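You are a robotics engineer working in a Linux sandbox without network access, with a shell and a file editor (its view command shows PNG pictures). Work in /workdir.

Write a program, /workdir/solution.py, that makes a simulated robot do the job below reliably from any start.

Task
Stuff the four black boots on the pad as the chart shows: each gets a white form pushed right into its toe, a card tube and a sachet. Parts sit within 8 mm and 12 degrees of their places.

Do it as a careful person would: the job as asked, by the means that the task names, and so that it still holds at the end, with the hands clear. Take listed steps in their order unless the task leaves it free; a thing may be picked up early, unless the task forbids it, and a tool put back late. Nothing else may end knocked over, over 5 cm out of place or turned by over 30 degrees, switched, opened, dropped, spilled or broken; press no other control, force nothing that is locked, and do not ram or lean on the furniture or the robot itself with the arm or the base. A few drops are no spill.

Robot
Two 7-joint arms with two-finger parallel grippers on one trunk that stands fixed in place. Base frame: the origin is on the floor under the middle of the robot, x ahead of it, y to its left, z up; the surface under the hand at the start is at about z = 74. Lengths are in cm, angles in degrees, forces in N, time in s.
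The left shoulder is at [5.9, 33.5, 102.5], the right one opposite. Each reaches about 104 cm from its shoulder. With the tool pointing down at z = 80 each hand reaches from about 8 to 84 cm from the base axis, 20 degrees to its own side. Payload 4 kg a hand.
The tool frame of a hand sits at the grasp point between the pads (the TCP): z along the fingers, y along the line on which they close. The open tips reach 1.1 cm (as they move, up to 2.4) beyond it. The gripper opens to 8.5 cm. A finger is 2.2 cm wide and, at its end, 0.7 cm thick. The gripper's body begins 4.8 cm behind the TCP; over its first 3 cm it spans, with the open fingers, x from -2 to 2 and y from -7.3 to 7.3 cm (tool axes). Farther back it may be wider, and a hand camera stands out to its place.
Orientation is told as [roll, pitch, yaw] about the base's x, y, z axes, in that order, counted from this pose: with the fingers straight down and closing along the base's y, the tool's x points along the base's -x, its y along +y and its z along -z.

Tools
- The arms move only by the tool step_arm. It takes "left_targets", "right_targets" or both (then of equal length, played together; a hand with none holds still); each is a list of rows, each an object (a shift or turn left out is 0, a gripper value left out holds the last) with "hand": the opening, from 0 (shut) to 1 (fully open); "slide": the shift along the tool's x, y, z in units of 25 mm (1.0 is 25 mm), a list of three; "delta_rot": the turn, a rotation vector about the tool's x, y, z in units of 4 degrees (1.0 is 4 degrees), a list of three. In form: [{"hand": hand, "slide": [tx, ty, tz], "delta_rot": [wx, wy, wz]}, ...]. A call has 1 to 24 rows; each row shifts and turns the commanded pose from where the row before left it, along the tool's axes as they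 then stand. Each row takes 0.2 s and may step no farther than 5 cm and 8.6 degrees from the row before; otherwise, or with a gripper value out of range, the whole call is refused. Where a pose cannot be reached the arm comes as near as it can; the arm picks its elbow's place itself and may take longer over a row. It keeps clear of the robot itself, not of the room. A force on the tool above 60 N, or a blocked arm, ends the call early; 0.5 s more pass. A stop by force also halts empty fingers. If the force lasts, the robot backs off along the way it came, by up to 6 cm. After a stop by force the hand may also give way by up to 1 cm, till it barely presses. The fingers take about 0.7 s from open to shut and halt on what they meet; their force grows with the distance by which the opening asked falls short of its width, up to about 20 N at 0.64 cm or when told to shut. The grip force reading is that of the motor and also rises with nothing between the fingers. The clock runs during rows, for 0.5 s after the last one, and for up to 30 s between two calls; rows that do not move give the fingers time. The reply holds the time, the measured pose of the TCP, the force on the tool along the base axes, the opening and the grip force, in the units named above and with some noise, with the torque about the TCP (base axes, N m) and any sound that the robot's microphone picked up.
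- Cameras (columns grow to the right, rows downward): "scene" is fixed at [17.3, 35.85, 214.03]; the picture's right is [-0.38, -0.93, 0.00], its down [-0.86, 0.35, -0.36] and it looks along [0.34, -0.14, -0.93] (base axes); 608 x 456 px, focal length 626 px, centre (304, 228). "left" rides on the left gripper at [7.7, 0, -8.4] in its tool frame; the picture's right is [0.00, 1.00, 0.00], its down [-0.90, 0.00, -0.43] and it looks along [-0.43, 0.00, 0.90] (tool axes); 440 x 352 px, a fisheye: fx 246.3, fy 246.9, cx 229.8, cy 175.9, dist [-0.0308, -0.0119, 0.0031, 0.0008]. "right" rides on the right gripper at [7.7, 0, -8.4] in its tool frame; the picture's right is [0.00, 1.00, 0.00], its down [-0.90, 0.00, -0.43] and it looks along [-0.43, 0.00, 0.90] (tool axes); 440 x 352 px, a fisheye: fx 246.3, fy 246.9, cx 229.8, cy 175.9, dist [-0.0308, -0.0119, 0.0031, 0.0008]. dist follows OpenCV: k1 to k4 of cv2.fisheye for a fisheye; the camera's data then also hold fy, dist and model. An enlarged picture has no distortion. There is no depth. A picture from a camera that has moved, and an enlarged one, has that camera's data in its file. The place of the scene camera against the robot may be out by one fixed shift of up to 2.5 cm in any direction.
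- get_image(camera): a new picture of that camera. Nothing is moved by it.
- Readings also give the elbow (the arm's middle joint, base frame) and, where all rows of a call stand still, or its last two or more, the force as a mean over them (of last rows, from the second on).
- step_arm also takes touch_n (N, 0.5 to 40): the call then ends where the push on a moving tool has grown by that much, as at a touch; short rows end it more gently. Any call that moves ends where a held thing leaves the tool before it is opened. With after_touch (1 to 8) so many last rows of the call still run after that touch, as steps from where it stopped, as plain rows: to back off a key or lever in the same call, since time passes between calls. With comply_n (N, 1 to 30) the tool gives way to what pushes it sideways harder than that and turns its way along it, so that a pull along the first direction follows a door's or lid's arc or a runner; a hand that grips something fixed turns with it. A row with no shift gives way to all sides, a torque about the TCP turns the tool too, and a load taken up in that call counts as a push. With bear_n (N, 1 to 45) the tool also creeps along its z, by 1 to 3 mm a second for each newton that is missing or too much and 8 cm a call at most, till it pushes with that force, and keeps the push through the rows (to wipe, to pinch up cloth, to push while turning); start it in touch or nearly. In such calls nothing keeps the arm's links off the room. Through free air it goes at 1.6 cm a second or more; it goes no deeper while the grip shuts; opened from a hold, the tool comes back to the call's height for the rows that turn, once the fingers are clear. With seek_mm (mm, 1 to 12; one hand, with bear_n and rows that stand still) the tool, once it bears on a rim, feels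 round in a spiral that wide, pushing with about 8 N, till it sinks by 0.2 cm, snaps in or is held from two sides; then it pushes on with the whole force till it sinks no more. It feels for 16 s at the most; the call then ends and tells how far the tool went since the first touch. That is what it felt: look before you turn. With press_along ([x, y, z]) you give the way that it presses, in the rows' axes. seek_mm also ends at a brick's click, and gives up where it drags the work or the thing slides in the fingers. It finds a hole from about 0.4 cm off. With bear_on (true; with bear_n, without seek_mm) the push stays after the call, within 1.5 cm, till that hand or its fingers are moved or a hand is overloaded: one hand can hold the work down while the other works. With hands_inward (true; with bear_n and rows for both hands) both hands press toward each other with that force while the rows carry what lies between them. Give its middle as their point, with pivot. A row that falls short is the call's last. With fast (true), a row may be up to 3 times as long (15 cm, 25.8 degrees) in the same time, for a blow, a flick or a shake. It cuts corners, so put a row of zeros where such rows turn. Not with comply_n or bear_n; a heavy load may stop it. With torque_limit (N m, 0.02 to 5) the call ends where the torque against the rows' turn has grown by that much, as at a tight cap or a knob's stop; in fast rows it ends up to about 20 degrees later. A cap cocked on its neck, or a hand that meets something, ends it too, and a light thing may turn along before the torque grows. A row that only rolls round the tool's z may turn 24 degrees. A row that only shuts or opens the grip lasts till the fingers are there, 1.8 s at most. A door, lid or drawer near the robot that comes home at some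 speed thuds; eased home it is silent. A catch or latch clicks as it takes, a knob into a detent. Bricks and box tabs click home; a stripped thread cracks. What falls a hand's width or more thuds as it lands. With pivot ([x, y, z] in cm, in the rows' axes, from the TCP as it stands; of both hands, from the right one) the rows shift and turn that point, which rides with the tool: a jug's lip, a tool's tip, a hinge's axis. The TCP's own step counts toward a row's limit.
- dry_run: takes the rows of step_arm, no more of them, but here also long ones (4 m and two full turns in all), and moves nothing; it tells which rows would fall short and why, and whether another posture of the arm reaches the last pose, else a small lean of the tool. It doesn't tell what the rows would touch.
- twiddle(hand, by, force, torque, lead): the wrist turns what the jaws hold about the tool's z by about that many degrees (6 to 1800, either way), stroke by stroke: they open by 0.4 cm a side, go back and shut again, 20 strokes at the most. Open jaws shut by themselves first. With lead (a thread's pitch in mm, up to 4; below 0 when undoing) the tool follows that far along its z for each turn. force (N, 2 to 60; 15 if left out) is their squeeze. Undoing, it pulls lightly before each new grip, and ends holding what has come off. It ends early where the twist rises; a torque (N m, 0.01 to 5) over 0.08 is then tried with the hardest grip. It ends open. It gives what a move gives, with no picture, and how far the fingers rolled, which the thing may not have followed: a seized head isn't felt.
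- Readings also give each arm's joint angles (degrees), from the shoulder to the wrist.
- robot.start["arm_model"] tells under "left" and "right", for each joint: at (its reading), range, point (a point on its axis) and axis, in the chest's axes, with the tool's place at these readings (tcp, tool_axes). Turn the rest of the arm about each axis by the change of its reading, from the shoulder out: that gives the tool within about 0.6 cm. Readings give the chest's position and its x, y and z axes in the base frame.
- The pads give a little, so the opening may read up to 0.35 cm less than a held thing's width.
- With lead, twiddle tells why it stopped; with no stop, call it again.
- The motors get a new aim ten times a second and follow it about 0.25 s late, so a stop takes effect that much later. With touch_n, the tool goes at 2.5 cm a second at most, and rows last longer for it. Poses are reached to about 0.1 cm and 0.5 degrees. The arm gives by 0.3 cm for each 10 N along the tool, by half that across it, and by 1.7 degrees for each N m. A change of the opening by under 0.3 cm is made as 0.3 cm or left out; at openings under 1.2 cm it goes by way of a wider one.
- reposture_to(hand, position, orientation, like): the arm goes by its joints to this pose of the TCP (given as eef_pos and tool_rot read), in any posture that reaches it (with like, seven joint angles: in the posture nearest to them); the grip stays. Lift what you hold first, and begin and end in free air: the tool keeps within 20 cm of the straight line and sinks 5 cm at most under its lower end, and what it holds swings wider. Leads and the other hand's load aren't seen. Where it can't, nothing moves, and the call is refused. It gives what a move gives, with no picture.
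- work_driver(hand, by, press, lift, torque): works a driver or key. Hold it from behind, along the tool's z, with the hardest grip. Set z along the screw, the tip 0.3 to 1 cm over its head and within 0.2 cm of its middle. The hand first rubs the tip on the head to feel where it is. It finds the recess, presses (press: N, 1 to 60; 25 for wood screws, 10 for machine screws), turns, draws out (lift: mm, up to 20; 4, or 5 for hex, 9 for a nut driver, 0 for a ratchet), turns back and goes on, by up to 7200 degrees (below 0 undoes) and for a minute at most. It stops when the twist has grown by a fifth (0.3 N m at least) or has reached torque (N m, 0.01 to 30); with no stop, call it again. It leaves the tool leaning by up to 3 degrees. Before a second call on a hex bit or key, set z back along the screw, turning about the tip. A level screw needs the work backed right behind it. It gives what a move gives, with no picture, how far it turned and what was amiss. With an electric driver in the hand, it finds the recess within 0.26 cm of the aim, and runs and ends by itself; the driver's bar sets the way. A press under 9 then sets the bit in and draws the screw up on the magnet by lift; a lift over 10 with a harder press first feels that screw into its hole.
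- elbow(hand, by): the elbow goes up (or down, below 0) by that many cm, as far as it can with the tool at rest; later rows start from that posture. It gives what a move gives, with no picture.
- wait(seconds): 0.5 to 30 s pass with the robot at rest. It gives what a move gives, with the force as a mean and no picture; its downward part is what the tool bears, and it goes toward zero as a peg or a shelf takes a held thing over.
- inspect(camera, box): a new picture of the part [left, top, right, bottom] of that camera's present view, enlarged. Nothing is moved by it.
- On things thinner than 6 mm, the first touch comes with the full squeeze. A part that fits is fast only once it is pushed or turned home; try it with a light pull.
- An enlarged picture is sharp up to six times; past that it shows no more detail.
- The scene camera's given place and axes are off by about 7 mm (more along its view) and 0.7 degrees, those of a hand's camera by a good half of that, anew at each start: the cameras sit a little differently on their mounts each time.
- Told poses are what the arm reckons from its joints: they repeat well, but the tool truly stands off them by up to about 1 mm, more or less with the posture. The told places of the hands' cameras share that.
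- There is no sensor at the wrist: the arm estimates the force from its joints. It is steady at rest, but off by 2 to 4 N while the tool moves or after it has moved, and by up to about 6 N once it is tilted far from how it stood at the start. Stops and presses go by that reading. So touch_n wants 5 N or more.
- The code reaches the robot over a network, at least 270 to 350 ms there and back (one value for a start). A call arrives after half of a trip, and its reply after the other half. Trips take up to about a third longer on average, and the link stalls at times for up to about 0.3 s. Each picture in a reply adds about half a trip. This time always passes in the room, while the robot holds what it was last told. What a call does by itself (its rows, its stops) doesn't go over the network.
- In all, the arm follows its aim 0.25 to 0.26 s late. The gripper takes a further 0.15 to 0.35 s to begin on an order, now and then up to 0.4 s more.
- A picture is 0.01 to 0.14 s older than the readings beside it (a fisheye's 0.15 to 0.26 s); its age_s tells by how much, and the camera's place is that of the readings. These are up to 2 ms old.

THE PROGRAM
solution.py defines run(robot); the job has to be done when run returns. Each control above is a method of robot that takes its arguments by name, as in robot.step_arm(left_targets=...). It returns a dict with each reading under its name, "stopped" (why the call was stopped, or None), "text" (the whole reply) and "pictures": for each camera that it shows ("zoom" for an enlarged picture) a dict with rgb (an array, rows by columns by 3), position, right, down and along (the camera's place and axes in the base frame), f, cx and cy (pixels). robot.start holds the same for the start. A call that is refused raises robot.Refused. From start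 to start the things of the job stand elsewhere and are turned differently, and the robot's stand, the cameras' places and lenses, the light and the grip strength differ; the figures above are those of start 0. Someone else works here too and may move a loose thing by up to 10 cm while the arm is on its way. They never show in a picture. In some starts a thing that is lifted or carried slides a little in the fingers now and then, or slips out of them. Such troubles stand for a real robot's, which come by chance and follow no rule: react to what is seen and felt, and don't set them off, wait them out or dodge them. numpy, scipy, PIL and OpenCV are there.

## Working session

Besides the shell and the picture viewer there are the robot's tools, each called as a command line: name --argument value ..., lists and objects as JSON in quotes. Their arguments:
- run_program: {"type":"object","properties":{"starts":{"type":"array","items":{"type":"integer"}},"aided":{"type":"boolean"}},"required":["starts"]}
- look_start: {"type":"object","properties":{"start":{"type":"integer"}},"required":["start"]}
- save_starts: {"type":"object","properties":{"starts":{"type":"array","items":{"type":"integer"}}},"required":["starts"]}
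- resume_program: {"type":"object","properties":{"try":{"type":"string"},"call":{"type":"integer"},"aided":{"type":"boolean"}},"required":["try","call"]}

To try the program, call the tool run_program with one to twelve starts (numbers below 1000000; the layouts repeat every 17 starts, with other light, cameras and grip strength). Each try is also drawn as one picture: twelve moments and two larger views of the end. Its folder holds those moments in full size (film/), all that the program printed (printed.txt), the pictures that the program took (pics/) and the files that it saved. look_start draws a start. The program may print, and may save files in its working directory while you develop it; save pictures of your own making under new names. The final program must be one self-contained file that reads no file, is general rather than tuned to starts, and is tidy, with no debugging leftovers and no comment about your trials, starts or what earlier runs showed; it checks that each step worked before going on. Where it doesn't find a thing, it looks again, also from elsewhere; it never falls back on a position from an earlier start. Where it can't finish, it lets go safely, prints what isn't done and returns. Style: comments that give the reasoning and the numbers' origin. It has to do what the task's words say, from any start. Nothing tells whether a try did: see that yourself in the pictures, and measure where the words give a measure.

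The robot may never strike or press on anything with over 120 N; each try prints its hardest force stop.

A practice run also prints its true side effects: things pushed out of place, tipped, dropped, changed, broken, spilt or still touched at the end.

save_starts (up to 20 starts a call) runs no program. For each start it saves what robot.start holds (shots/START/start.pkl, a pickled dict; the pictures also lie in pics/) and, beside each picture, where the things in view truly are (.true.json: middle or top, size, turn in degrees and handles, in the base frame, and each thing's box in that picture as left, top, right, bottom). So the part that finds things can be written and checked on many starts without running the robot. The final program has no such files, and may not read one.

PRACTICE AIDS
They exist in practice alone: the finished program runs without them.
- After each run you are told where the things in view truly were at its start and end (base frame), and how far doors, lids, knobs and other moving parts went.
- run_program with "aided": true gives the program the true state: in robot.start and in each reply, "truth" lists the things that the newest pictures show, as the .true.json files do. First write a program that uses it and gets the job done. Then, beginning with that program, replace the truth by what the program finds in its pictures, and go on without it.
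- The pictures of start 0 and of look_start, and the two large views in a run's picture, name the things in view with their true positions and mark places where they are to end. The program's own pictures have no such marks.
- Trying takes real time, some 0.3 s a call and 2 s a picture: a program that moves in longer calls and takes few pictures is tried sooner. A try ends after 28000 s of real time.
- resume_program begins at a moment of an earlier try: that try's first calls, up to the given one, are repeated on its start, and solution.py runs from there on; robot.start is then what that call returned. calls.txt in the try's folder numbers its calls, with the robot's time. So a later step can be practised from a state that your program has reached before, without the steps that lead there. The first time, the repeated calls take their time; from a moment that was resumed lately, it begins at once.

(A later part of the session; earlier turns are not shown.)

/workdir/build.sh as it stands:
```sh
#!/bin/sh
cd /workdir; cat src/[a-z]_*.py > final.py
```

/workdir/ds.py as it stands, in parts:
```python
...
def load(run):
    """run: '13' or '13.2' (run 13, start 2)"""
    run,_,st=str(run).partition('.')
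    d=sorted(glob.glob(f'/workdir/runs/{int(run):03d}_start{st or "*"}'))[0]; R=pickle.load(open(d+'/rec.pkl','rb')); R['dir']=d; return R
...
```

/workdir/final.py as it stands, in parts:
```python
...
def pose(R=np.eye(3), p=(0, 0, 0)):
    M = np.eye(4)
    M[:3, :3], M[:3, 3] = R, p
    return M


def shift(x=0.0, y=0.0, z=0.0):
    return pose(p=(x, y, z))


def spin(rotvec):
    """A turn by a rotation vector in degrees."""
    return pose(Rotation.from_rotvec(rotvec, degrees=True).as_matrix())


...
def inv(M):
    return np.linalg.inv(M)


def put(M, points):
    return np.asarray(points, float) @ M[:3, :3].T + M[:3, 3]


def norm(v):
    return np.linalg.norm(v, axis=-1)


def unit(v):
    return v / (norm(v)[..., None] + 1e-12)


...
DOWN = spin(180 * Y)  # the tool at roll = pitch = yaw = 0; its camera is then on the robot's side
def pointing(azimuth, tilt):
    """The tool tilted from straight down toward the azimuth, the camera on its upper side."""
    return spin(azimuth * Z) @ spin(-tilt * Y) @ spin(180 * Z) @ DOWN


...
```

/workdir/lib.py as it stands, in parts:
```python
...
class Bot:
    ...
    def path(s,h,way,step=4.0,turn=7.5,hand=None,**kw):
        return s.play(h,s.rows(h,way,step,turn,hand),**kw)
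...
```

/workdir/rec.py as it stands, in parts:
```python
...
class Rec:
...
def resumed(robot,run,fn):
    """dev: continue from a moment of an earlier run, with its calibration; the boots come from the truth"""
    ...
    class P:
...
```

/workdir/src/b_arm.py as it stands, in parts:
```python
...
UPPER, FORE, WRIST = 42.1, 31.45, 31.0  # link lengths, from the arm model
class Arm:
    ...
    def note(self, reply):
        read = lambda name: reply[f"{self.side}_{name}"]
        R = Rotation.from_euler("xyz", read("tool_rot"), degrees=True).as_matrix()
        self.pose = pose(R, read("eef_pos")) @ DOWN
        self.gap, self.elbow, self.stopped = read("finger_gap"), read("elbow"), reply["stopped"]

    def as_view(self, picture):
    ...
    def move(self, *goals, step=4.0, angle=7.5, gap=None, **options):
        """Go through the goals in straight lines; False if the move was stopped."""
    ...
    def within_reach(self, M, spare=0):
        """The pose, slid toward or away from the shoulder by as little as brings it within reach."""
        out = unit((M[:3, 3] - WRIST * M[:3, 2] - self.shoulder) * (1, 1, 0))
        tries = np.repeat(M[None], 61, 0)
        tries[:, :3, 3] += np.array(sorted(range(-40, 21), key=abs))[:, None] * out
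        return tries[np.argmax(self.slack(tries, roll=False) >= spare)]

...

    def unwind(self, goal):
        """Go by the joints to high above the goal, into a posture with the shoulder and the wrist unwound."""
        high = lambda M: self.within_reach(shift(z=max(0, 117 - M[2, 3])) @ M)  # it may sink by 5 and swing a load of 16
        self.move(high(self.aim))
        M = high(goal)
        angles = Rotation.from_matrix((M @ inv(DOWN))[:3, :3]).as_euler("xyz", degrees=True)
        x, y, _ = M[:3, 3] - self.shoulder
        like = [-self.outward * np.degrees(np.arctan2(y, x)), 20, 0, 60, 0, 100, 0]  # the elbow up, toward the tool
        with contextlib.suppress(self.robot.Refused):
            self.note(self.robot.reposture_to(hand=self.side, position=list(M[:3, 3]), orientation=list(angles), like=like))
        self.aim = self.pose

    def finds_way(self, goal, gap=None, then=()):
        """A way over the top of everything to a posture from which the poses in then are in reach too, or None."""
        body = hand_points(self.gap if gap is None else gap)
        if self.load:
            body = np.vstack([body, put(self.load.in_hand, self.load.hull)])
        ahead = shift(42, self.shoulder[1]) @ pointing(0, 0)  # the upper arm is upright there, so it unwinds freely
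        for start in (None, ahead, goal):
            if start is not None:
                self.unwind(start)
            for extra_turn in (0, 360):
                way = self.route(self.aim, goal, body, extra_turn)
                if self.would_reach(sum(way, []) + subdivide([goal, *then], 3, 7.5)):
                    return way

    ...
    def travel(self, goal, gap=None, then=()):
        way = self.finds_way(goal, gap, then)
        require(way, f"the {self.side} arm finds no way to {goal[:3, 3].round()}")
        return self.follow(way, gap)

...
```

```bash
cd /workdir && python - <<'E'
p='src/b_arm.py'; s=open(p).read()
a=s.index('    def unwind'); b=s.index('    def finds_way')
s=s[:a]+'''    def reposture(self, M):
        """Go by the joints to a pose, with the elbow up toward the tool and the wrist unwound."""
        angles = Rotation.from_matrix((M @ inv(DOWN))[:3, :3]).as_euler("xyz", degrees=True)
        x, y, _ = M[:3, 3] - self.shoulder
        like = [-self.outward * np.degrees(np.arctan2(y, x)), 20, 0, 60, 0, 100, 0]
        with contextlib.suppress(self.robot.Refused):
            self.note(self.robot.reposture_to(hand=self.side, position=list(M[:3, 3]), orientation=list(angles), like=like))
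        self.aim = self.pose

    def unwind(self, goal):
        """Get into a plain posture high above the goal."""
        high = lambda M: self.within_reach(shift(z=max(0, 117 - M[2, 3])) @ M)  # it may sink by 5 and swing a load of 16
        self.move(high(self.aim))
        if self.bend < -15:  # The wrist is bent the wrong way. It can turn over only while it is nearly straight.
            wrist = shift(*put(self.aim, -WRIST * Z))
            hinge = unit(np.cross(self.aim[:3, 2], wrist[:3, 3] - self.elbow))
            self.move(*[wrist @ spin(a * hinge) @ inv(wrist) @ self.aim for a in np.linspace(0, -15 - self.bend, 5)])
            self.reposture(self.aim)
        self.reposture(high(goal))

'''+s[b:]
s=s.replace('''        self.gap, self.elbow, self.stopped = read("finger_gap"), read("elbow"), reply["stopped"]
''','''        self.gap, self.elbow, self.bend = read("finger_gap"), read("elbow"), read("joint angles")[5]
        self.stopped = reply["stopped"]
''')
open(p,'w').write(s)
E
./build.sh; cat > solution.py <<'E'
import sys; sys.path.insert(0,'/workdir')
import rec, numpy as np
def run(robot):
    import final as F
    def go(job,r):
        arm=job.right
        goal=F.shift(40,-2,113)@arm.aim.copy()@F.shift()
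        goal[:3,3]=(40,-2,113)
        print(arm.travel(goal),arm.gap,arm.pose[:3,3])
        for e in r.log: print(e['n'],e['name'],e['read']['right_eef_pos'],e['read']['right_tool_rot'],e['read']['right_joint angles'])
    rec.resumed(robot,'34.40',go)
    print(open('log.txt').read()[-1500:])
E
```

```text
(no output)
```

resume_program --try "034_start40" --call 301 --aided true

```text
start 40: the program ran to its end; ended at 641 s after 9 calls; force stops 0; side effects: stuff tube is still touched; picture: runs/038_start40/film.png
truly, at the start (base frame, cm): marked boot pad middle [53.6, 16.7, 74.2], turned -89.0 degrees; left black boot middle [53.1, 34.9, 84.2], turned 1.0 degrees; right black boot middle [53.4, 23.8, 84.2], turned 1.0 degrees; left black boot middle [53.7, 9.7, 84.2], turned 1.0 degrees; right black boot middle [54.0, -1.4, 84.2], turned 1.0 degrees; white shoe form middle [40.1, 48.2, 78.9], turned 3.0 degrees; card tube middle [55.3, -17.4, 82.0], turned 152.0 degrees; silica gel sachet middle [37.0, -14.5, 77.1], turned -100.0 degrees; white shoe form middle [41.2, 59.7, 78.9], turned -2.0 degrees; card tube middle [47.7, -31.9, 82.0], turned -139.0 degrees; silica gel sachet middle [35.8, -21.6, 77.1], turned -100.0 degrees; white shoe form middle [62.3, 48.9, 78.9], turned 3.0 degrees; card tube middle [67.2, -13.8, 82.0], turned 19.0 degrees; silica gel sachet middle [41.9, -15.3, 77.1], turned -100.0 degrees; white shoe form middle [66.9, 59.1, 78.9], turned 10.0 degrees; card tube middle [66.0, -29.5, 82.0], turned -71.0 degrees
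truly, at the end (base frame, cm): marked boot pad middle [53.7, 16.8, 74.2], turned -89.0 degrees; left black boot middle [53.1, 34.9, 84.2], turned 1.0 degrees; right black boot middle [53.4, 23.8, 84.2], turned 1.0 degrees; left black boot middle [53.9, 9.8, 84.2], turned 1.0 degrees; right black boot middle [54.0, -1.4, 84.2], turned 1.0 degrees; white shoe form middle [57.1, 34.9, 81.4], turned 2.0 degrees; card tube middle [44.9, 34.8, 85.7], turned -164.0 degrees; silica gel sachet middle [37.0, -14.5, 77.1], turned -100.0 degrees; white shoe form middle [57.2, 23.9, 81.4], turned 2.0 degrees; card tube middle [46.1, 9.6, 85.7], turned -137.0 degrees; silica gel sachet middle [35.8, -21.6, 77.1], turned -100.0 degrees; white shoe form middle [57.5, 9.9, 81.4], turned 3.0 degrees; card tube middle [45.4, 23.6, 85.7], turned -10.0 degrees; silica gel sachet middle [41.9, -15.3, 77.1], turned -100.0 degrees; white shoe form middle [57.8, -1.4, 81.4], turned 5.0 degrees; card tube middle [33.5, -2.6, 109.2], turned -86.0 degrees
True 5.36 [ 40.18  -2.47 112.41]
1 dry_run [66.31, -29.45, 94.14] [0.1, 0.1, -180.0] [24.6, 51.3, 52.3, 59.4, 141.7, -84.6, -161.5]
2 dry_run [66.31, -29.45, 94.14] [0.1, 0.1, -180.0] [24.6, 51.3, 52.3, 59.4, 141.7, -84.6, -161.5]
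3 step_arm [60.4, -29.79, 116.83] [0.0, 0.0, -180.0] [18.5, 40.3, 54.4, 32.6, 144.2, -116.1, -169.3]
4 step_arm [90.28, -35.05, 153.81] [138.1, 75.6, -52.8] [19.6, 41.4, 61.4, 31.8, 131.8, -17.5, -164.0]
7 dry_run [90.28, -35.05, 153.81] [138.1, 75.6, -52.8] [19.6, 41.4, 61.4, 31.8, 131.8, -17.5, -164.0]
8 step_arm [40.18, -2.47, 112.41] [0.2, 0.9, -179.2] [82.2, 50.3, 110.5, 69.7, 125.2, -117.4, -175.0]
cpu 0 calls 9 t 640.6
[1] would_reach dry: right hand would fall short: row 14 (row 14: joint 6, 7 at its end (1 is at the shoulder); short by 1.4 cm and 0.0 degrees; another posture of the arm reaches t
[2] would_reach dry: right hand would fall short: row 4, 5, 6, 7, 8, 9, 10, 11, 12, 13, 14, 15, 24 (row 4: joint 6, 7 at its end (1 is at the shoulder); short by 1.0 cm and 10.0 deg
[5] reposture_to REFUSED it found no way there; nothing moved
[6] reposture_to REFUSED it found no way there; nothing moved
[9] JUDGE boot 0.0 0 | form [ 0.1 -0.1  0. ] t3 | tube [-0.2  0.  -0.1] t1 | sachet -
[9] JUDGE boot 0.0 0 | form [-0.1  0.   0. ] t3 | tube [-0.  -0.1 -0.1] t1 | sachet -
[9] JUDGE boot 0.2 0 | form [-0.3  0.   0. ] t3 | tube [ 0.2 -0.1 -0.1] t2 | sachet -
[9] JUDGE boot 0.0 0 | form [-0.1 -0.1  0. ] t3 | tube - | sachet -
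```

```bash
cd /workdir && python - <<'E'
p='src/b_arm.py'; s=open(p).read()
a=s.index('    def reposture'); b=s.index('    def finds_way')
s=s[:a]+'''    def reposture(self, M, like):
        angles = Rotation.from_matrix((M @ inv(DOWN))[:3, :3]).as_euler("xyz", degrees=True)
        with contextlib.suppress(self.robot.Refused):
            self.note(self.robot.reposture_to(hand=self.side, position=list(M[:3, 3]), orientation=list(angles), like=like))
        self.aim = self.pose

    def unwind(self, goal):
        """Go by the joints to high above the goal, into a posture with the shoulder and the wrist unwound."""
        high = lambda M: self.within_reach(shift(z=max(0, 117 - M[2, 3])) @ M)  # it may sink by 5 and swing a load of 16
        self.move(high(self.aim))
        if self.joints[5] < -15:  # The wrist is bent the wrong way. It can turn over only while it is nearly straight.
            wrist = shift(*put(self.aim, -WRIST * Z))
            hinge = unit(np.cross(self.aim[:3, 2], wrist[:3, 3] - self.elbow))
            self.move(*[wrist @ spin(a * hinge) @ inv(wrist) @ self.aim for a in np.linspace(0, -15 - self.joints[5], 5)])
            *rest, a, b, c = self.joints
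            self.reposture(self.aim, rest + [a % 360 - 180, -b, c % 360 - 180])
        M = high(goal)
        x, y, _ = M[:3, 3] - self.shoulder
        self.reposture(M, [-self.outward * np.degrees(np.arctan2(y, x)), 20, 0, 60, 0, 100, 0])  # the elbow up, toward the tool

'''+s[b:]
s=s.replace('''self.gap, self.elbow, self.bend = read("finger_gap"), read("elbow"), read("joint angles")[5]''','''self.gap, self.elbow, self.joints = read("finger_gap"), read("elbow"), read("joint angles")''')
open(p,'w').write(s)
E
./build.sh
```

```text
(no output)
```

resume_program --try "034_start40" --call 301 --aided true

```text
start 40: the program ran to its end; ended at 649 s after 12 calls; force stops 0; side effects: stuff tube is still touched; picture: runs/039_start40/film.png
truly, at the start (base frame, cm): marked boot pad middle [53.6, 16.7, 74.2], turned -89.0 degrees; left black boot middle [53.1, 34.9, 84.2], turned 1.0 degrees; right black boot middle [53.4, 23.8, 84.2], turned 1.0 degrees; left black boot middle [53.7, 9.7, 84.2], turned 1.0 degrees; right black boot middle [54.0, -1.4, 84.2], turned 1.0 degrees; white shoe form middle [40.1, 48.2, 78.9], turned 3.0 degrees; card tube middle [55.3, -17.4, 82.0], turned 152.0 degrees; silica gel sachet middle [37.0, -14.5, 77.1], turned -100.0 degrees; white shoe form middle [41.2, 59.7, 78.9], turned -2.0 degrees; card tube middle [47.7, -31.9, 82.0], turned -139.0 degrees; silica gel sachet middle [35.8, -21.6, 77.1], turned -100.0 degrees; white shoe form middle [62.3, 48.9, 78.9], turned 3.0 degrees; card tube middle [67.2, -13.8, 82.0], turned 19.0 degrees; silica gel sachet middle [41.9, -15.3, 77.1], turned -100.0 degrees; white shoe form middle [66.9, 59.1, 78.9], turned 10.0 degrees; card tube middle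 [66.0, -29.5, 82.0], turned -71.0 degrees
truly, at the end (base frame, cm): marked boot pad middle [53.7, 16.8, 74.2], turned -89.0 degrees; left black boot middle [53.1, 34.9, 84.2], turned 1.0 degrees; right black boot middle [53.4, 23.8, 84.2], turned 1.0 degrees; left black boot middle [53.9, 9.8, 84.2], turned 1.0 degrees; right black boot middle [54.0, -1.4, 84.2], turned 1.0 degrees; white shoe form middle [57.1, 34.9, 81.4], turned 2.0 degrees; card tube middle [44.9, 34.8, 85.7], turned -164.0 degrees; silica gel sachet middle [37.0, -14.5, 77.1], turned -100.0 degrees; white shoe form middle [57.2, 23.9, 81.4], turned 2.0 degrees; card tube middle [46.1, 9.6, 85.7], turned -137.0 degrees; silica gel sachet middle [35.8, -21.6, 77.1], turned -100.0 degrees; white shoe form middle [57.5, 9.9, 81.4], turned 3.0 degrees; card tube middle [45.4, 23.6, 85.7], turned -10.0 degrees; silica gel sachet middle [41.9, -15.3, 77.1], turned -100.0 degrees; white shoe form middle [57.8, -1.4, 81.4], turned 5.0 degrees; card tube middle [33.5, -1.9, 109.2], turned -86.0 degrees
True 5.36 [ 40.01  -1.96 112.94]
1 dry_run [66.31, -29.45, 94.14] [0.1, 0.1, -180.0] [24.6, 51.3, 52.3, 59.4, 141.7, -84.6, -161.5]
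2 dry_run [66.31, -29.45, 94.14] [0.1, 0.1, -180.0] [24.6, 51.3, 52.3, 59.4, 141.7, -84.6, -161.5]
3 step_arm [60.41, -29.81, 116.86] [0.0, 0.0, -180.0] [18.4, 40.3, 54.5, 32.4, 144.1, -116.2, -169.3]
4 step_arm [90.37, -34.96, 153.99] [138.4, 75.2, -52.4] [19.2, 41.6, 61.2, 31.3, 132.1, -17.4, -164.2]
7 dry_run [90.37, -34.96, 153.99] [138.4, 75.2, -52.4] [19.2, 41.6, 61.2, 31.3, 132.1, -17.4, -164.2]
8 dry_run [90.37, -34.96, 153.99] [138.4, 75.2, -52.4] [19.2, 41.6, 61.2, 31.3, 132.1, -17.4, -164.2]
9 step_arm [68.34, -20.48, 135.89] [17.0, -55.3, -30.2] [69.1, 28.4, 89.4, 59.6, 152.8, -59.4, -16.6]
10 step_arm [44.1, -4.57, 116.22] [-2.7, 7.6, 150.8] [75.5, 24.7, 61.2, 64.3, 162.1, -95.2, 130.1]
11 step_arm [40.01, -1.96, 112.94] [-0.2, 0.3, 179.9] [72.5, 24.1, 50.8, 67.6, 161.4, -95.9, 153.6]
cpu 0 calls 12 t 648.6
[1] would_reach dry: right hand would fall short: row 14 (row 14: joint 6, 7 at its end (1 is at the shoulder); short by 1.4 cm and 0.0 degrees; another posture of the arm reaches t
[2] would_reach dry: right hand would fall short: row 4, 5, 6, 7, 8, 9, 10, 11, 12, 13, 14, 15, 24 (row 4: joint 6, 7 at its end (1 is at the shoulder); short by 1.0 cm and 10.0 deg
[5] reposture_to REFUSED it found no way there; nothing moved
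[6] reposture_to REFUSED it found no way there; nothing moved
[7] would_reach dry: right hand would fall short: row 21 (row 21: joint 6, 7 at its end (1 is at the shoulder); short by 1.9 cm and 3.0 degrees; another posture of the arm reaches t
[12] JUDGE boot 0.0 0 | form [ 0.1 -0.1  0. ] t3 | tube [-0.2  0.  -0.1] t1 | sachet -
[12] JUDGE boot 0.0 0 | form [-0.1  0.   0. ] t3 | tube [-0.  -0.1 -0.1] t1 | sachet -
[12] JUDGE boot 0.2 0 | form [-0.3  0.   0. ] t3 | tube [ 0.2 -0.1 -0.1] t2 | sachet -
[12] JUDGE boot 0.0 0 | form [-0.1 -0.1  0. ] t3 | tube - | sachet -
```

```bash
cd /workdir && cat > solution.py <<'E'
import sys; sys.path.insert(0,'/workdir')
import rec, numpy as np
def run(robot):
    import final as F
    from final import shift,spin,inv,put,unit,WRIST,Z
    def go(job,r):
        arm=job.right
        def tell(t): print(t,arm.pose[:3,3],arm.joints)
        arm.move(arm.within_reach(shift(z=23)@arm.aim))
        wrist = shift(*put(arm.aim, -WRIST * Z))
        hinge = unit(np.cross(arm.aim[:3, 2], wrist[:3, 3] - arm.elbow))
        arm.move(*[wrist @ spin(a * hinge) @ inv(wrist) @ arm.aim for a in np.linspace(0, -40 - arm.joints[5], 5)]); tell('40')
        *rest, a, b, c = arm.joints
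        arm.reposture(arm.aim, rest + [a % 360 - 180, -b, c % 360 - 180]); tell('flip')
        arm.reposture(arm.aim, [0,20,0,60,0,100,0]); tell('neutral')
        arm.reposture(shift(42,-33,117)@F.pointing(0,0), [0,20,0,60,0,100,0]); tell('ahead')
        arm.reposture(shift(60,-33,117)@F.pointing(0,45), [0,20,0,60,0,100,0]); tell('ahead tilted')
        arm.reposture(shift(42,-33,117)@F.pointing(0,0), [0,20,0,60,0,100,0]); tell('ahead')
    rec.resumed(robot,'34.40',go)
    print(open('log.txt').read()[:900])
E
python - <<'E'
import glob,pickle,numpy as np
for d in sorted(glob.glob('runs/03[0-4]_start*')):
    try: R=pickle.load(open(d+'/rec.pkl','rb'))
    except Exception: continue
    L=R['log']
    for i,e in enumerate(L):
        side=None
        if e['name']=='reposture_to':
            side=e['kw']['hand']; p=L[i-1]['read']
            if p[side+'_joint angles'][5]<-10 or 'bring' in e['tag']: print('OK ',d[5:],e['n'],e['tag'],p[side+'_finger_gap'],p[side+'_eef_pos'],p[side+'_joint angles'],'->',e['read'][side+'_eef_pos'],e['read'][side+'_joint angles'])
        if i and e['n']-L[i-1]['n']>1:
            p=L[i-1]['read']; side=min(('left','right'),key=lambda s:abs(p[s+'_eef_pos'][1])); print('REF',d[5:],e['n']-1,e['tag'],side,p[side+'_finger_gap'],p[side+'_eef_pos'],p[side+'_joint angles'])
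E
```

```text
REF 030_start12 470 rummage.would_reach right 8.49 [35.78, -11.5, 117.07] [72.8, 15.0, 45.7, 70.6, -3.2, 104.8, 52.0]
OK  030_start12 597 rummage.unwind 4.17 [38.49, -19.58, 109.59] [-99.7, -27.6, -175.0, 83.2, -125.2, -57.7, 175.7] -> [41.21, -17.97, 117.0] [36.8, 28.3, -36.1, 56.8, 21.3, 74.4, -11.5]
REF 030_start12 698 rummage.would_reach left 8.52 [51.37, -12.23, 116.95] [17.8, 54.6, -14.8, 26.3, -48.9, 103.9, 86.5]
REF 030_start4 337 rummage.would_reach left 8.51 [33.39, 11.29, 117.02] [-17.8, 17.3, -78.3, 77.0, -162.7, -99.0, 43.1]
OK  030_start4 573 bring_sachet.unwind 0.76 [28.63, -11.9, 116.97] [144.2, -22.3, 70.5, 85.9, 21.4, 101.0, 29.6] -> [40.83, 3.89, 116.97] [46.0, 29.2, -1.5, 44.8, 0.9, 105.9, -45.7]
REF 030_start4 610 rummage.would_reach right 8.48 [35.65, -2.35, 116.97] [44.1, 23.3, -9.6, 55.5, 8.7, 110.3, 29.1]
REF 030_start4 848 rummage.would_reach left 8.51 [25.07, 7.1, 117.05] [-28.9, 25.1, -110.7, 86.5, -159.8, -92.5, 21.2]
REF 030_start4 854 rummage.would_reach left 8.51 [25.06, 7.09, 117.03] [-28.7, 25.1, -110.5, 86.5, -159.8, -92.6, 21.3]
REF 030_start4 909 rummage.would_reach left 8.51 [23.24, 8.77, 116.97] [-25.7, 33.0, -121.7, 89.8, -152.7, -96.8, 8.3]
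REF 030_start4 915 rummage.would_reach left 8.51 [23.17, 8.8, 117.04] [-25.7, 32.9, -121.7, 89.7, -152.7, -96.9, 8.3]
REF 030_start7 569 rummage.would_reach right 8.51 [34.8, 5.04, 117.01] [83.3, 38.1, 71.1, 46.1, 151.0, -116.8, -105.8]
REF 030_start7 575 rummage.would_reach right 8.51 [34.79, 5.05, 117.02] [83.3, 38.1, 71.1, 46.0, 151.0, -116.8, -105.8]
OK  030_start7 634 rummage.unwind 8.51 [49.62, 0.99, 117.12] [170.0, -46.5, 70.4, 75.8, -113.5, -95.5, 138.0] -> [45.48, -20.17, 117.0] [38.8, 35.7, -37.7, 45.0, 27.0, 79.4, -11.5]
REF 030_start7 644 rummage.would_reach left 8.51 [45.26, -11.13, 117.09] [41.6, 40.6, -9.0, 25.2, -2.5, 108.2, -129.2]
REF 030_start7 684 rummage.would_reach right 8.51 [34.84, 5.2, 116.92] [76.5, 33.1, 46.7, 45.3, 164.8, -113.4, -115.2]
REF 030_start7 690 rummage.would_reach right 8.51 [34.82, 5.11, 117.14] [76.5, 33.0, 46.8, 45.1, 164.8, -113.7, -115.2]
REF 030_start7 764 rummage.would_reach right 8.51 [47.96, -10.06, 117.0] [59.0, 38.9, 73.1, 45.5, 149.1, -117.6, -105.8]
OK  030_start7 814 rummage.unwind 4.2 [47.53, 7.2, 105.78] [175.4, -48.6, 91.0, 74.1, -126.1, -103.3, -99.5] -> [50.51, -14.58, 116.94] [33.2, 32.8, -31.7, 48.5, 21.4, 77.1, -10.2]
REF 030_start7 891 rummage.would_reach left 8.51 [34.34, -14.09, 117.01] [52.1, 1.3, 7.8, 111.3, -68.5, 28.5, 82.2]
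REF 030_start7 897 rummage.would_reach left 8.51 [34.35, -14.05, 116.99] [52.0, 1.3, 7.8, 111.4, -68.7, 28.5, 82.5]
REF 030_start7 903 rummage.would_reach left 8.51 [34.35, -14.05, 116.99] [52.0, 1.3, 7.8, 111.4, -68.8, 28.5, 82.5]
OK  030_start7 964 rummage.unwind 8.51 [51.45, -14.73, 116.98] [51.3, 39.9, 73.1, 43.4, 148.1, -117.5, -99.6] -> [40.36, -15.97, 117.03] [-45.8, -40.1, -69.4, 109.6, 13.3, 47.8, -62.5]
REF 030_start9 798 rummage.would_reach left 8.5 [32.86, -11.28, 116.89] [-22.7, 49.3, -103.0, 100.6, 23.7, 36.1, 28.1]
REF 030_start9 804 rummage.would_reach left 8.5 [32.76, -11.24, 117.1] [-22.8, 49.1, -103.2, 100.5, 23.5, 36.3, 28.0]
REF 030_start9 868 rummage.would_reach left 8.5 [54.46, -2.39, 116.88] [-169.2, -54.2, -175.1, 26.0, -65.1, 117.6, 94.3]
REF 031_start13 359 rummage.would_reach right 8.52 [52.31, -17.06, 117.07] [49.6, 40.6, 76.9, 44.1, 146.2, -117.6, -95.6]
OK  031_start13 424 rummage.unwind 8.52 [50.39, -1.58, 117.03] [51.6, 41.2, 60.6, 32.3, 139.8, -117.6, -119.9] -> [35.92, -6.74, 116.96] [-25.1, -36.9, -64.2, 114.7, 12.9, 37.4, -55.2]
REF 031_start2 450 bring_sachet.would_reach right 0.77 [42.36, -23.56, 117.02] [142.8, -13.4, 117.8, 75.7, 9.5, 97.5, -111.7]
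REF 031_start2 488 bring_sachet.would_reach right 0.77 [47.33, -16.18, 116.99] [162.4, -24.2, 120.0, 64.5, 18.3, 99.3, -123.3]
OK  031_start5 398 rummage.unwind 8.52 [47.64, -12.06, 116.91] [61.4, 40.2, 83.2, 49.9, 145.4, -117.8, -99.0] -> [33.9, -14.65, 116.89] [-32.7, -39.9, -69.2, 110.1, 18.8, 57.6, -72.8]
OK  033_start12 311 bring_tube.unwind 5.43 [73.75, -15.15, 116.95] [26.8, 36.0, 21.3, 41.7, -6.2, 74.5, -12.7] -> [50.02, -33.04, 117.06] [0.0, 18.2, 0.4, 61.6, -0.1, 100.3, 0.3]
REF 033_start12 315 bring_tube.would_reach right 5.43 [50.04, -33.03, 117.02] [0.1, 18.2, 0.4, 61.7, -0.1, 100.2, 0.2]
REF 033_start12 349 bring_tube.would_reach right 5.52 [73.7, -15.07, 117.04] [42.9, 32.0, 54.8, 63.6, 140.0, -58.4, -157.2]
REF 033_start12 353 bring_tube.would_reach right 5.52 [73.7, -15.02, 117.03] [43.0, 32.0, 54.8, 63.7, 140.0, -58.3, -157.2]
REF 033_start12 386 bring_tube.would_reach right 5.49 [73.83, -15.2, 116.97] [35.0, 39.7, 57.0, 44.6, 136.7, -79.0, -162.2]
REF 033_start12 390 bring_tube.would_reach right 5.49 [73.9, -15.16, 117.06] [34.8, 39.8, 56.9, 44.1, 136.6, -79.3, -162.4]
OK  033_start12 515 inspect.unwind 8.52 [64.19, -22.07, 117.04] [-11.2, 52.6, 11.7, 29.1, 110.0, -117.3, -84.2] -> [49.96, -33.04, 117.03] [-0.5, 18.0, -0.7, 62.0, 0.5, 99.9, -0.1]
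REF 033_start12 723 rummage.would_reach right 8.52 [49.98, -33.03, 117.01] [-0.7, 18.1, -0.6, 61.9, 0.1, 100.1, 0.4]
OK  033_start3 454 rummage.unwind 8.53 [31.81, 13.42, 116.96] [-48.1, 23.0, -110.9, 87.3, -160.7, -90.7, 14.7] -> [49.99, 33.03, 116.97] [-1.2, 18.1, -1.5, 61.9, 0.4, 100.0, -0.1]
REF 033_start3 458 rummage.would_reach left 8.53 [49.99, 33.03, 116.97] [-1.2, 18.1, -1.5, 62.0, 0.4, 100.0, -0.1]
OK  033_start3 536 rummage.unwind 8.53 [41.05, -37.95, 117.05] [116.4, -32.0, 140.4, 75.7, 149.7, -112.6, -61.3] -> [50.02, -33.07, 116.97] [1.2, 17.9, 2.2, 62.2, -0.6, 99.7, 0.7]
OK  033_start3 572 rummage.unwind 8.53 [31.87, 13.38, 117.02] [-48.1, 22.5, -110.4, 87.1, -161.2, -90.7, 14.9] -> [50.01, 33.0, 116.98] [1.6, 17.9, 2.8, 62.2, -0.9, 99.8, 0.9]
REF 033_start3 576 rummage.would_reach left 8.53 [50.01, 33.0, 116.99] [1.6, 17.9, 2.8, 62.2, -0.9, 99.8, 0.9]
REF 033_start3 657 rummage.would_reach right 8.48 [42.85, -13.65, 116.91] [72.7, 33.1, 83.0, 62.4, 155.5, -111.2, -100.4]
OK  033_start3 661 rummage.unwind 8.48 [42.85, -13.64, 117.03] [72.6, 33.0, 83.0, 62.2, 155.5, -111.4, -100.4] -> [29.12, -16.23, 116.96] [-24.6, -45.4, -62.1, 112.3, 14.8, 62.0, -68.8]
REF 033_start7 349 approach.would_reach left 8.51 [48.67, 35.1, 116.94] [75.9, 28.4, 120.8, 93.6, 139.2, -81.0, -140.2]
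OK  033_start7 353 approach.unwind 8.51 [48.68, 35.14, 117.03] [75.8, 28.3, 120.7, 93.4, 139.2, -81.2, -140.3] -> [68.45, -11.27, 117.05] [51.8, 49.9, 32.7, 20.8, -1.8, 80.3, -37.2]
REF 033_start7 538 bring_sachet.would_reach right 0.76 [52.76, -17.03, 116.98] [168.9, -37.6, 107.4, 50.5, 39.1, 111.2, 65.8]
REF 033_start7 542 bring_sachet.would_reach right 0.76 [52.78, -17.05, 116.95] [168.9, -37.7, 107.4, 50.6, 39.1, 111.2, 65.8]
REF 034_start40 305 bring_tube.would_reach right 5.36 [60.31, -29.79, 116.98] [18.7, 40.0, 54.3, 32.8, 144.6, -116.0, -169.3]
REF 034_start40 309 bring_tube.would_reach right 5.36 [60.27, -29.75, 116.94] [18.7, 40.0, 54.3, 32.9, 144.5, -116.0, -169.3]
REF 034_start40 428 approach.would_reach right 8.51 [42.13, -65.97, 116.99] [0.2, 33.3, 88.6, 65.4, 138.6, -101.4, -147.0]
OK  034_start48 250 park.unwind 8.51 [41.88, -65.97, 117.03] [-8.0, 21.8, 57.9, 65.7, 157.8, -92.2, -160.2] -> [42.0, -65.94, 117.03] [-36.6, 16.8, 9.5, 64.6, -3.5, 88.6, 5.1]
```

resume_program --try "034_start40" --call 301 --aided true

```text
start 40: the program ran to its end; ended at 634 s after 8 calls; force stops 0; side effects: stuff tube is still touched; picture: runs/040_start40/film.png
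truly, at the start (base frame, cm): marked boot pad middle [53.6, 16.7, 74.2], turned -89.0 degrees; left black boot middle [53.1, 34.9, 84.2], turned 1.0 degrees; right black boot middle [53.4, 23.8, 84.2], turned 1.0 degrees; left black boot middle [53.7, 9.7, 84.2], turned 1.0 degrees; right black boot middle [54.0, -1.4, 84.2], turned 1.0 degrees; white shoe form middle [40.1, 48.2, 78.9], turned 3.0 degrees; card tube middle [55.3, -17.4, 82.0], turned 152.0 degrees; silica gel sachet middle [37.0, -14.5, 77.1], turned -100.0 degrees; white shoe form middle [41.2, 59.7, 78.9], turned -2.0 degrees; card tube middle [47.7, -31.9, 82.0], turned -139.0 degrees; silica gel sachet middle [35.8, -21.6, 77.1], turned -100.0 degrees; white shoe form middle [62.3, 48.9, 78.9], turned 3.0 degrees; card tube middle [67.2, -13.8, 82.0], turned 19.0 degrees; silica gel sachet middle [41.9, -15.3, 77.1], turned -100.0 degrees; white shoe form middle [66.9, 59.1, 78.9], turned 10.0 degrees; card tube middle [66.0, -29.5, 82.0], turned -71.0 degrees
truly, at the end (base frame, cm): marked boot pad middle [53.7, 16.8, 74.2], turned -89.0 degrees; left black boot middle [53.1, 34.9, 84.2], turned 1.0 degrees; right black boot middle [53.4, 23.8, 84.2], turned 1.0 degrees; left black boot middle [53.9, 9.8, 84.2], turned 1.0 degrees; right black boot middle [54.0, -1.4, 84.2], turned 1.0 degrees; white shoe form middle [57.1, 34.9, 81.4], turned 2.0 degrees; card tube middle [44.9, 34.8, 85.7], turned -164.0 degrees; silica gel sachet middle [37.0, -14.5, 77.1], turned -100.0 degrees; white shoe form middle [57.2, 23.9, 81.4], turned 2.0 degrees; card tube middle [46.1, 9.6, 85.7], turned -137.0 degrees; silica gel sachet middle [35.8, -21.6, 77.1], turned -100.0 degrees; white shoe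 form middle [57.5, 9.9, 81.4], turned 3.0 degrees; card tube middle [45.4, 23.6, 85.7], turned -10.0 degrees; silica gel sachet middle [41.9, -15.3, 77.1], turned -100.0 degrees; white shoe form middle [57.8, -1.4, 81.4], turned 5.0 degrees; card tube middle [94.2, -36.5, 134.3], turned -83.0 degrees
40 [ 89.98 -34.86 140.76] [19.0, 41.8, 61.9, 30.2, 135.6, -43.3, -168.5]
flip [ 89.98 -34.86 140.76] [19.0, 41.8, 61.9, 30.2, 135.6, -43.3, -168.5]
neutral [ 89.98 -34.86 140.76] [19.0, 41.8, 61.9, 30.2, 135.6, -43.3, -168.5]
ahead [ 89.98 -34.86 140.76] [19.0, 41.8, 61.9, 30.2, 135.6, -43.3, -168.5]
ahead tilted [ 89.98 -34.86 140.76] [19.0, 41.8, 61.9, 30.2, 135.6, -43.3, -168.5]
ahead [ 89.98 -34.86 140.76] [19.0, 41.8, 61.9, 30.2, 135.6, -43.3, -168.5]
cpu 0 calls 8 t 632.2
[3] reposture_to REFUSED it found no way there; nothing moved
[4] reposture_to REFUSED it found no way there; nothing moved
[5] reposture_to REFUSED it found no way there; nothing moved
[6] reposture_to REFUSED it found no way there; nothing moved
[7] reposture_to REFUSED it found no way there; nothing moved
[8] JUDGE boot 0.0 0 | form [ 0.1 -0.1  0. ] t3 | tube [-0.2  0.  -0.1] t1 | sachet -
[8] JUDGE boot 0.0 0 | form [-0.1  0.   0. ] t3 | tube [-0.  -0.1 -0.1] t1 | sachet -
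[8] JUDGE boot 0.2 0 | form [-0.3  0.   0. ] t3 | tube [ 0.2 -0.1 -0.1] t2 | sachet -
[8] JUDGE boot 0.0 0 | form [-0.1 -0.1  0. ] t3 | tube - | sachet -
```

```bash
cd /workdir && python - <<'E'
import ds,numpy as np
np.set_printoptions(suppress=True,precision=2,linewidth=200)
R=ds.load('34.40')
for s in('left','right'):
    m=R['start']['arm_model'][s]; P=np.array(m['point']); A=np.array(m['axis']); T=np.array(m['tool_axes'])
    fore=P[5]-P[3]; print(s,m['at'],A[4]@fore/np.linalg.norm(fore),T@A[6],T.T@A[6])
E
python - <<'E'
p='/workdir/src/b_arm.py'; s=open(p).read()
a=s.index('    def reposture'); b=s.index('    def finds_way')
s=s[:a]+'''    def unwind(self, goal):
        """Go by the joints to high above the goal, into a posture with the shoulder and the wrist unwound."""
        high = lambda M: self.within_reach(shift(z=max(0, 117 - M[2, 3])) @ M)  # it may sink by 5 and swing a load of 16
        self.move(high(self.aim))
        twist, bend, roll = self.joints[4:]
        if bend < -15:  # The wrist has turned over, which reposture_to seldom undoes. These rows turn its three joints back.
            wrist = shift(*put(self.aim, -WRIST * Z))
            fore = unit(wrist[:3, 3] - self.elbow)
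            hinge = unit(np.cross(self.aim[:3, 2], fore))
            self.move(*[wrist @ spin(-s * twist * fore) @ spin(s * (60 - bend) * hinge) @ inv(wrist) @ self.aim @ spin(-s * roll * Z)
                        for s in np.linspace(0, 1, 24)])
        M = high(goal)
        angles = Rotation.from_matrix((M @ inv(DOWN))[:3, :3]).as_euler("xyz", degrees=True)
        x, y, _ = M[:3, 3] - self.shoulder
        like = [-self.outward * np.degrees(np.arctan2(y, x)), 20, 0, 60, 0, 100, 0]  # the elbow up, toward the tool
        with contextlib.suppress(self.robot.Refused):
            self.note(self.robot.reposture_to(hand=self.side, position=list(M[:3, 3]), orientation=list(angles), like=like))
        self.aim = self.pose

'''+s[b:]
open(p,'w').write(s)
E
cd /workdir; ./build.sh; cat > solution.py <<'E'
import sys; sys.path.insert(0,'/workdir')
import rec, numpy as np
def run(robot):
    import final as F
    def go(job,r):
        arm=job.right
        goal=arm.aim.copy()
        goal[:3,3]=(40,-2,113)
        print(arm.travel(goal),arm.gap,arm.pose[:3,3])
        for e in r.log: print(e['n'],e['name'],e['read']['right_eef_pos'],e['read']['right_tool_rot'],e['read']['right_joint angles'])
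    rec.resumed(robot,'34.40',go)
    print(open('log.txt').read()[:900])
E
```

```text
left [12.52, 20.27, -25.01, 77.94, 8.49, 83.62, 142.89] 0.9998033828168456 [0. 0. 1.] [-0.  0.  1.]
right [-31.89, 33.39, -72.36, 84.71, 31.83, 84.84, 139.55] -0.999793764728975 [ 0. -0. -1.] [ 0. -0. -1.]
```

```bash
cd /workdir; python - <<'E'
p='/workdir/src/b_arm.py'; s=open(p).read()
s=s.replace("twist, bend, roll = self.joints[4:]","twist, bend, roll = np.multiply(self.joints[4:], (self.outward, 1, self.outward))  # the arms are mirrored")
open(p,'w').write(s)
E
./build.sh
```

```text
(no output)
```

resume_program --try "034_start40" --call 301 --aided true

```text
start 40: the program ran to its end; ended at 650 s after 9 calls; force stops 0; side effects: stuff tube is still touched; picture: runs/041_start40/film.png
truly, at the start (base frame, cm): marked boot pad middle [53.6, 16.7, 74.2], turned -89.0 degrees; left black boot middle [53.1, 34.9, 84.2], turned 1.0 degrees; right black boot middle [53.4, 23.8, 84.2], turned 1.0 degrees; left black boot middle [53.7, 9.7, 84.2], turned 1.0 degrees; right black boot middle [54.0, -1.4, 84.2], turned 1.0 degrees; white shoe form middle [40.1, 48.2, 78.9], turned 3.0 degrees; card tube middle [55.3, -17.4, 82.0], turned 152.0 degrees; silica gel sachet middle [37.0, -14.5, 77.1], turned -100.0 degrees; white shoe form middle [41.2, 59.7, 78.9], turned -2.0 degrees; card tube middle [47.7, -31.9, 82.0], turned -139.0 degrees; silica gel sachet middle [35.8, -21.6, 77.1], turned -100.0 degrees; white shoe form middle [62.3, 48.9, 78.9], turned 3.0 degrees; card tube middle [67.2, -13.8, 82.0], turned 19.0 degrees; silica gel sachet middle [41.9, -15.3, 77.1], turned -100.0 degrees; white shoe form middle [66.9, 59.1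, 78.9], turned 10.0 degrees; card tube middle [66.0, -29.5, 82.0], turned -71.0 degrees
truly, at the end (base frame, cm): marked boot pad middle [53.7, 16.8, 74.2], turned -89.0 degrees; left black boot middle [53.1, 34.9, 84.2], turned 1.0 degrees; right black boot middle [53.4, 23.8, 84.2], turned 1.0 degrees; left black boot middle [53.9, 9.8, 84.2], turned 1.0 degrees; right black boot middle [54.0, -1.4, 84.2], turned 1.0 degrees; white shoe form middle [57.1, 34.9, 81.4], turned 2.0 degrees; card tube middle [44.9, 34.8, 85.7], turned -164.0 degrees; silica gel sachet middle [37.0, -14.5, 77.1], turned -100.0 degrees; white shoe form middle [57.2, 23.9, 81.4], turned 2.0 degrees; card tube middle [46.1, 9.6, 85.7], turned -137.0 degrees; silica gel sachet middle [35.8, -21.6, 77.1], turned -100.0 degrees; white shoe form middle [57.5, 9.9, 81.4], turned 3.0 degrees; card tube middle [45.4, 23.6, 85.7], turned -10.0 degrees; silica gel sachet middle [41.9, -15.3, 77.1], turned -100.0 degrees; white shoe form middle [57.8, -1.4, 81.4], turned 5.0 degrees; card tube middle [33.0, -2.0, 110.8], turned -89.0 degrees
True 5.43 [ 39.94  -1.95 113.07]
1 dry_run [66.31, -29.45, 94.14] [0.1, 0.1, -180.0] [24.6, 51.3, 52.3, 59.4, 141.7, -84.6, -161.5]
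2 dry_run [66.31, -29.45, 94.14] [0.1, 0.1, -180.0] [24.6, 51.3, 52.3, 59.4, 141.7, -84.6, -161.5]
3 step_arm [60.38, -29.82, 116.87] [0.0, 0.1, -180.0] [18.4, 40.2, 54.2, 32.5, 144.4, -116.1, -169.3]
4 step_arm [89.0, -20.92, 155.78] [116.1, 55.5, -50.7] [10.9, 37.5, 26.3, 30.8, 94.1, -21.7, -86.5]
5 step_arm [80.62, -49.18, 134.91] [50.6, 48.3, -165.3] [10.2, 37.3, 23.2, 31.3, 27.3, 62.4, -8.6]
6 reposture_to [42.04, -33.07, 116.99] [0.1, -0.2, 179.9] [-12.8, 7.3, -15.0, 76.2, 2.0, 96.9, -1.9]
7 dry_run [42.04, -33.07, 116.99] [0.1, -0.2, 179.9] [-12.8, 7.3, -15.0, 76.2, 2.0, 96.9, -1.9]
8 step_arm [39.94, -1.95, 113.07] [0.0, 0.3, -179.7] [26.2, 22.4, -26.9, 65.3, 10.2, 94.2, -50.3]
cpu 0 calls 9 t 649.5
[1] would_reach dry: right hand would fall short: row 14 (row 14: joint 6, 7 at its end (1 is at the shoulder); short by 1.4 cm and 0.0 degrees; another posture of the arm reaches t
[2] would_reach dry: right hand would fall short: row 4, 5, 6, 7, 8, 9, 10, 11, 12, 13, 14, 15, 24 (row 4: joint 6, 7 at its end (1 is at the shoulder); short by 1.0 cm and 10.0 deg
[6] reposture [10.2, 37.3, 23.2, 31.3, 27.3, 62.4, -8.6] [-12.8, 7.3, -15.0, 76.2, 2.0, 96.9, -1.9]
[9] JUDGE boot 0.0 0 | form [ 0.1 -0.1  0. ] t3 | tube [-0.2  0.  -0.1] t1 | sachet -
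[9] JUDGE boot 0.0 0 | form [-0.1  0.   0. ] t3 | tube [-0.  -0.1 -0.1] t1 | sachet -
[9] JUDGE boot 0.2 0 | form [-0.3  0.   0. ] t3 | tube [ 0.2 -0.1 -0.1] t2 | sachet -
[9] JUDGE boot 0.0 0 | form [-0.1 -0.1  0. ] t3 | tube - | sachet -
```

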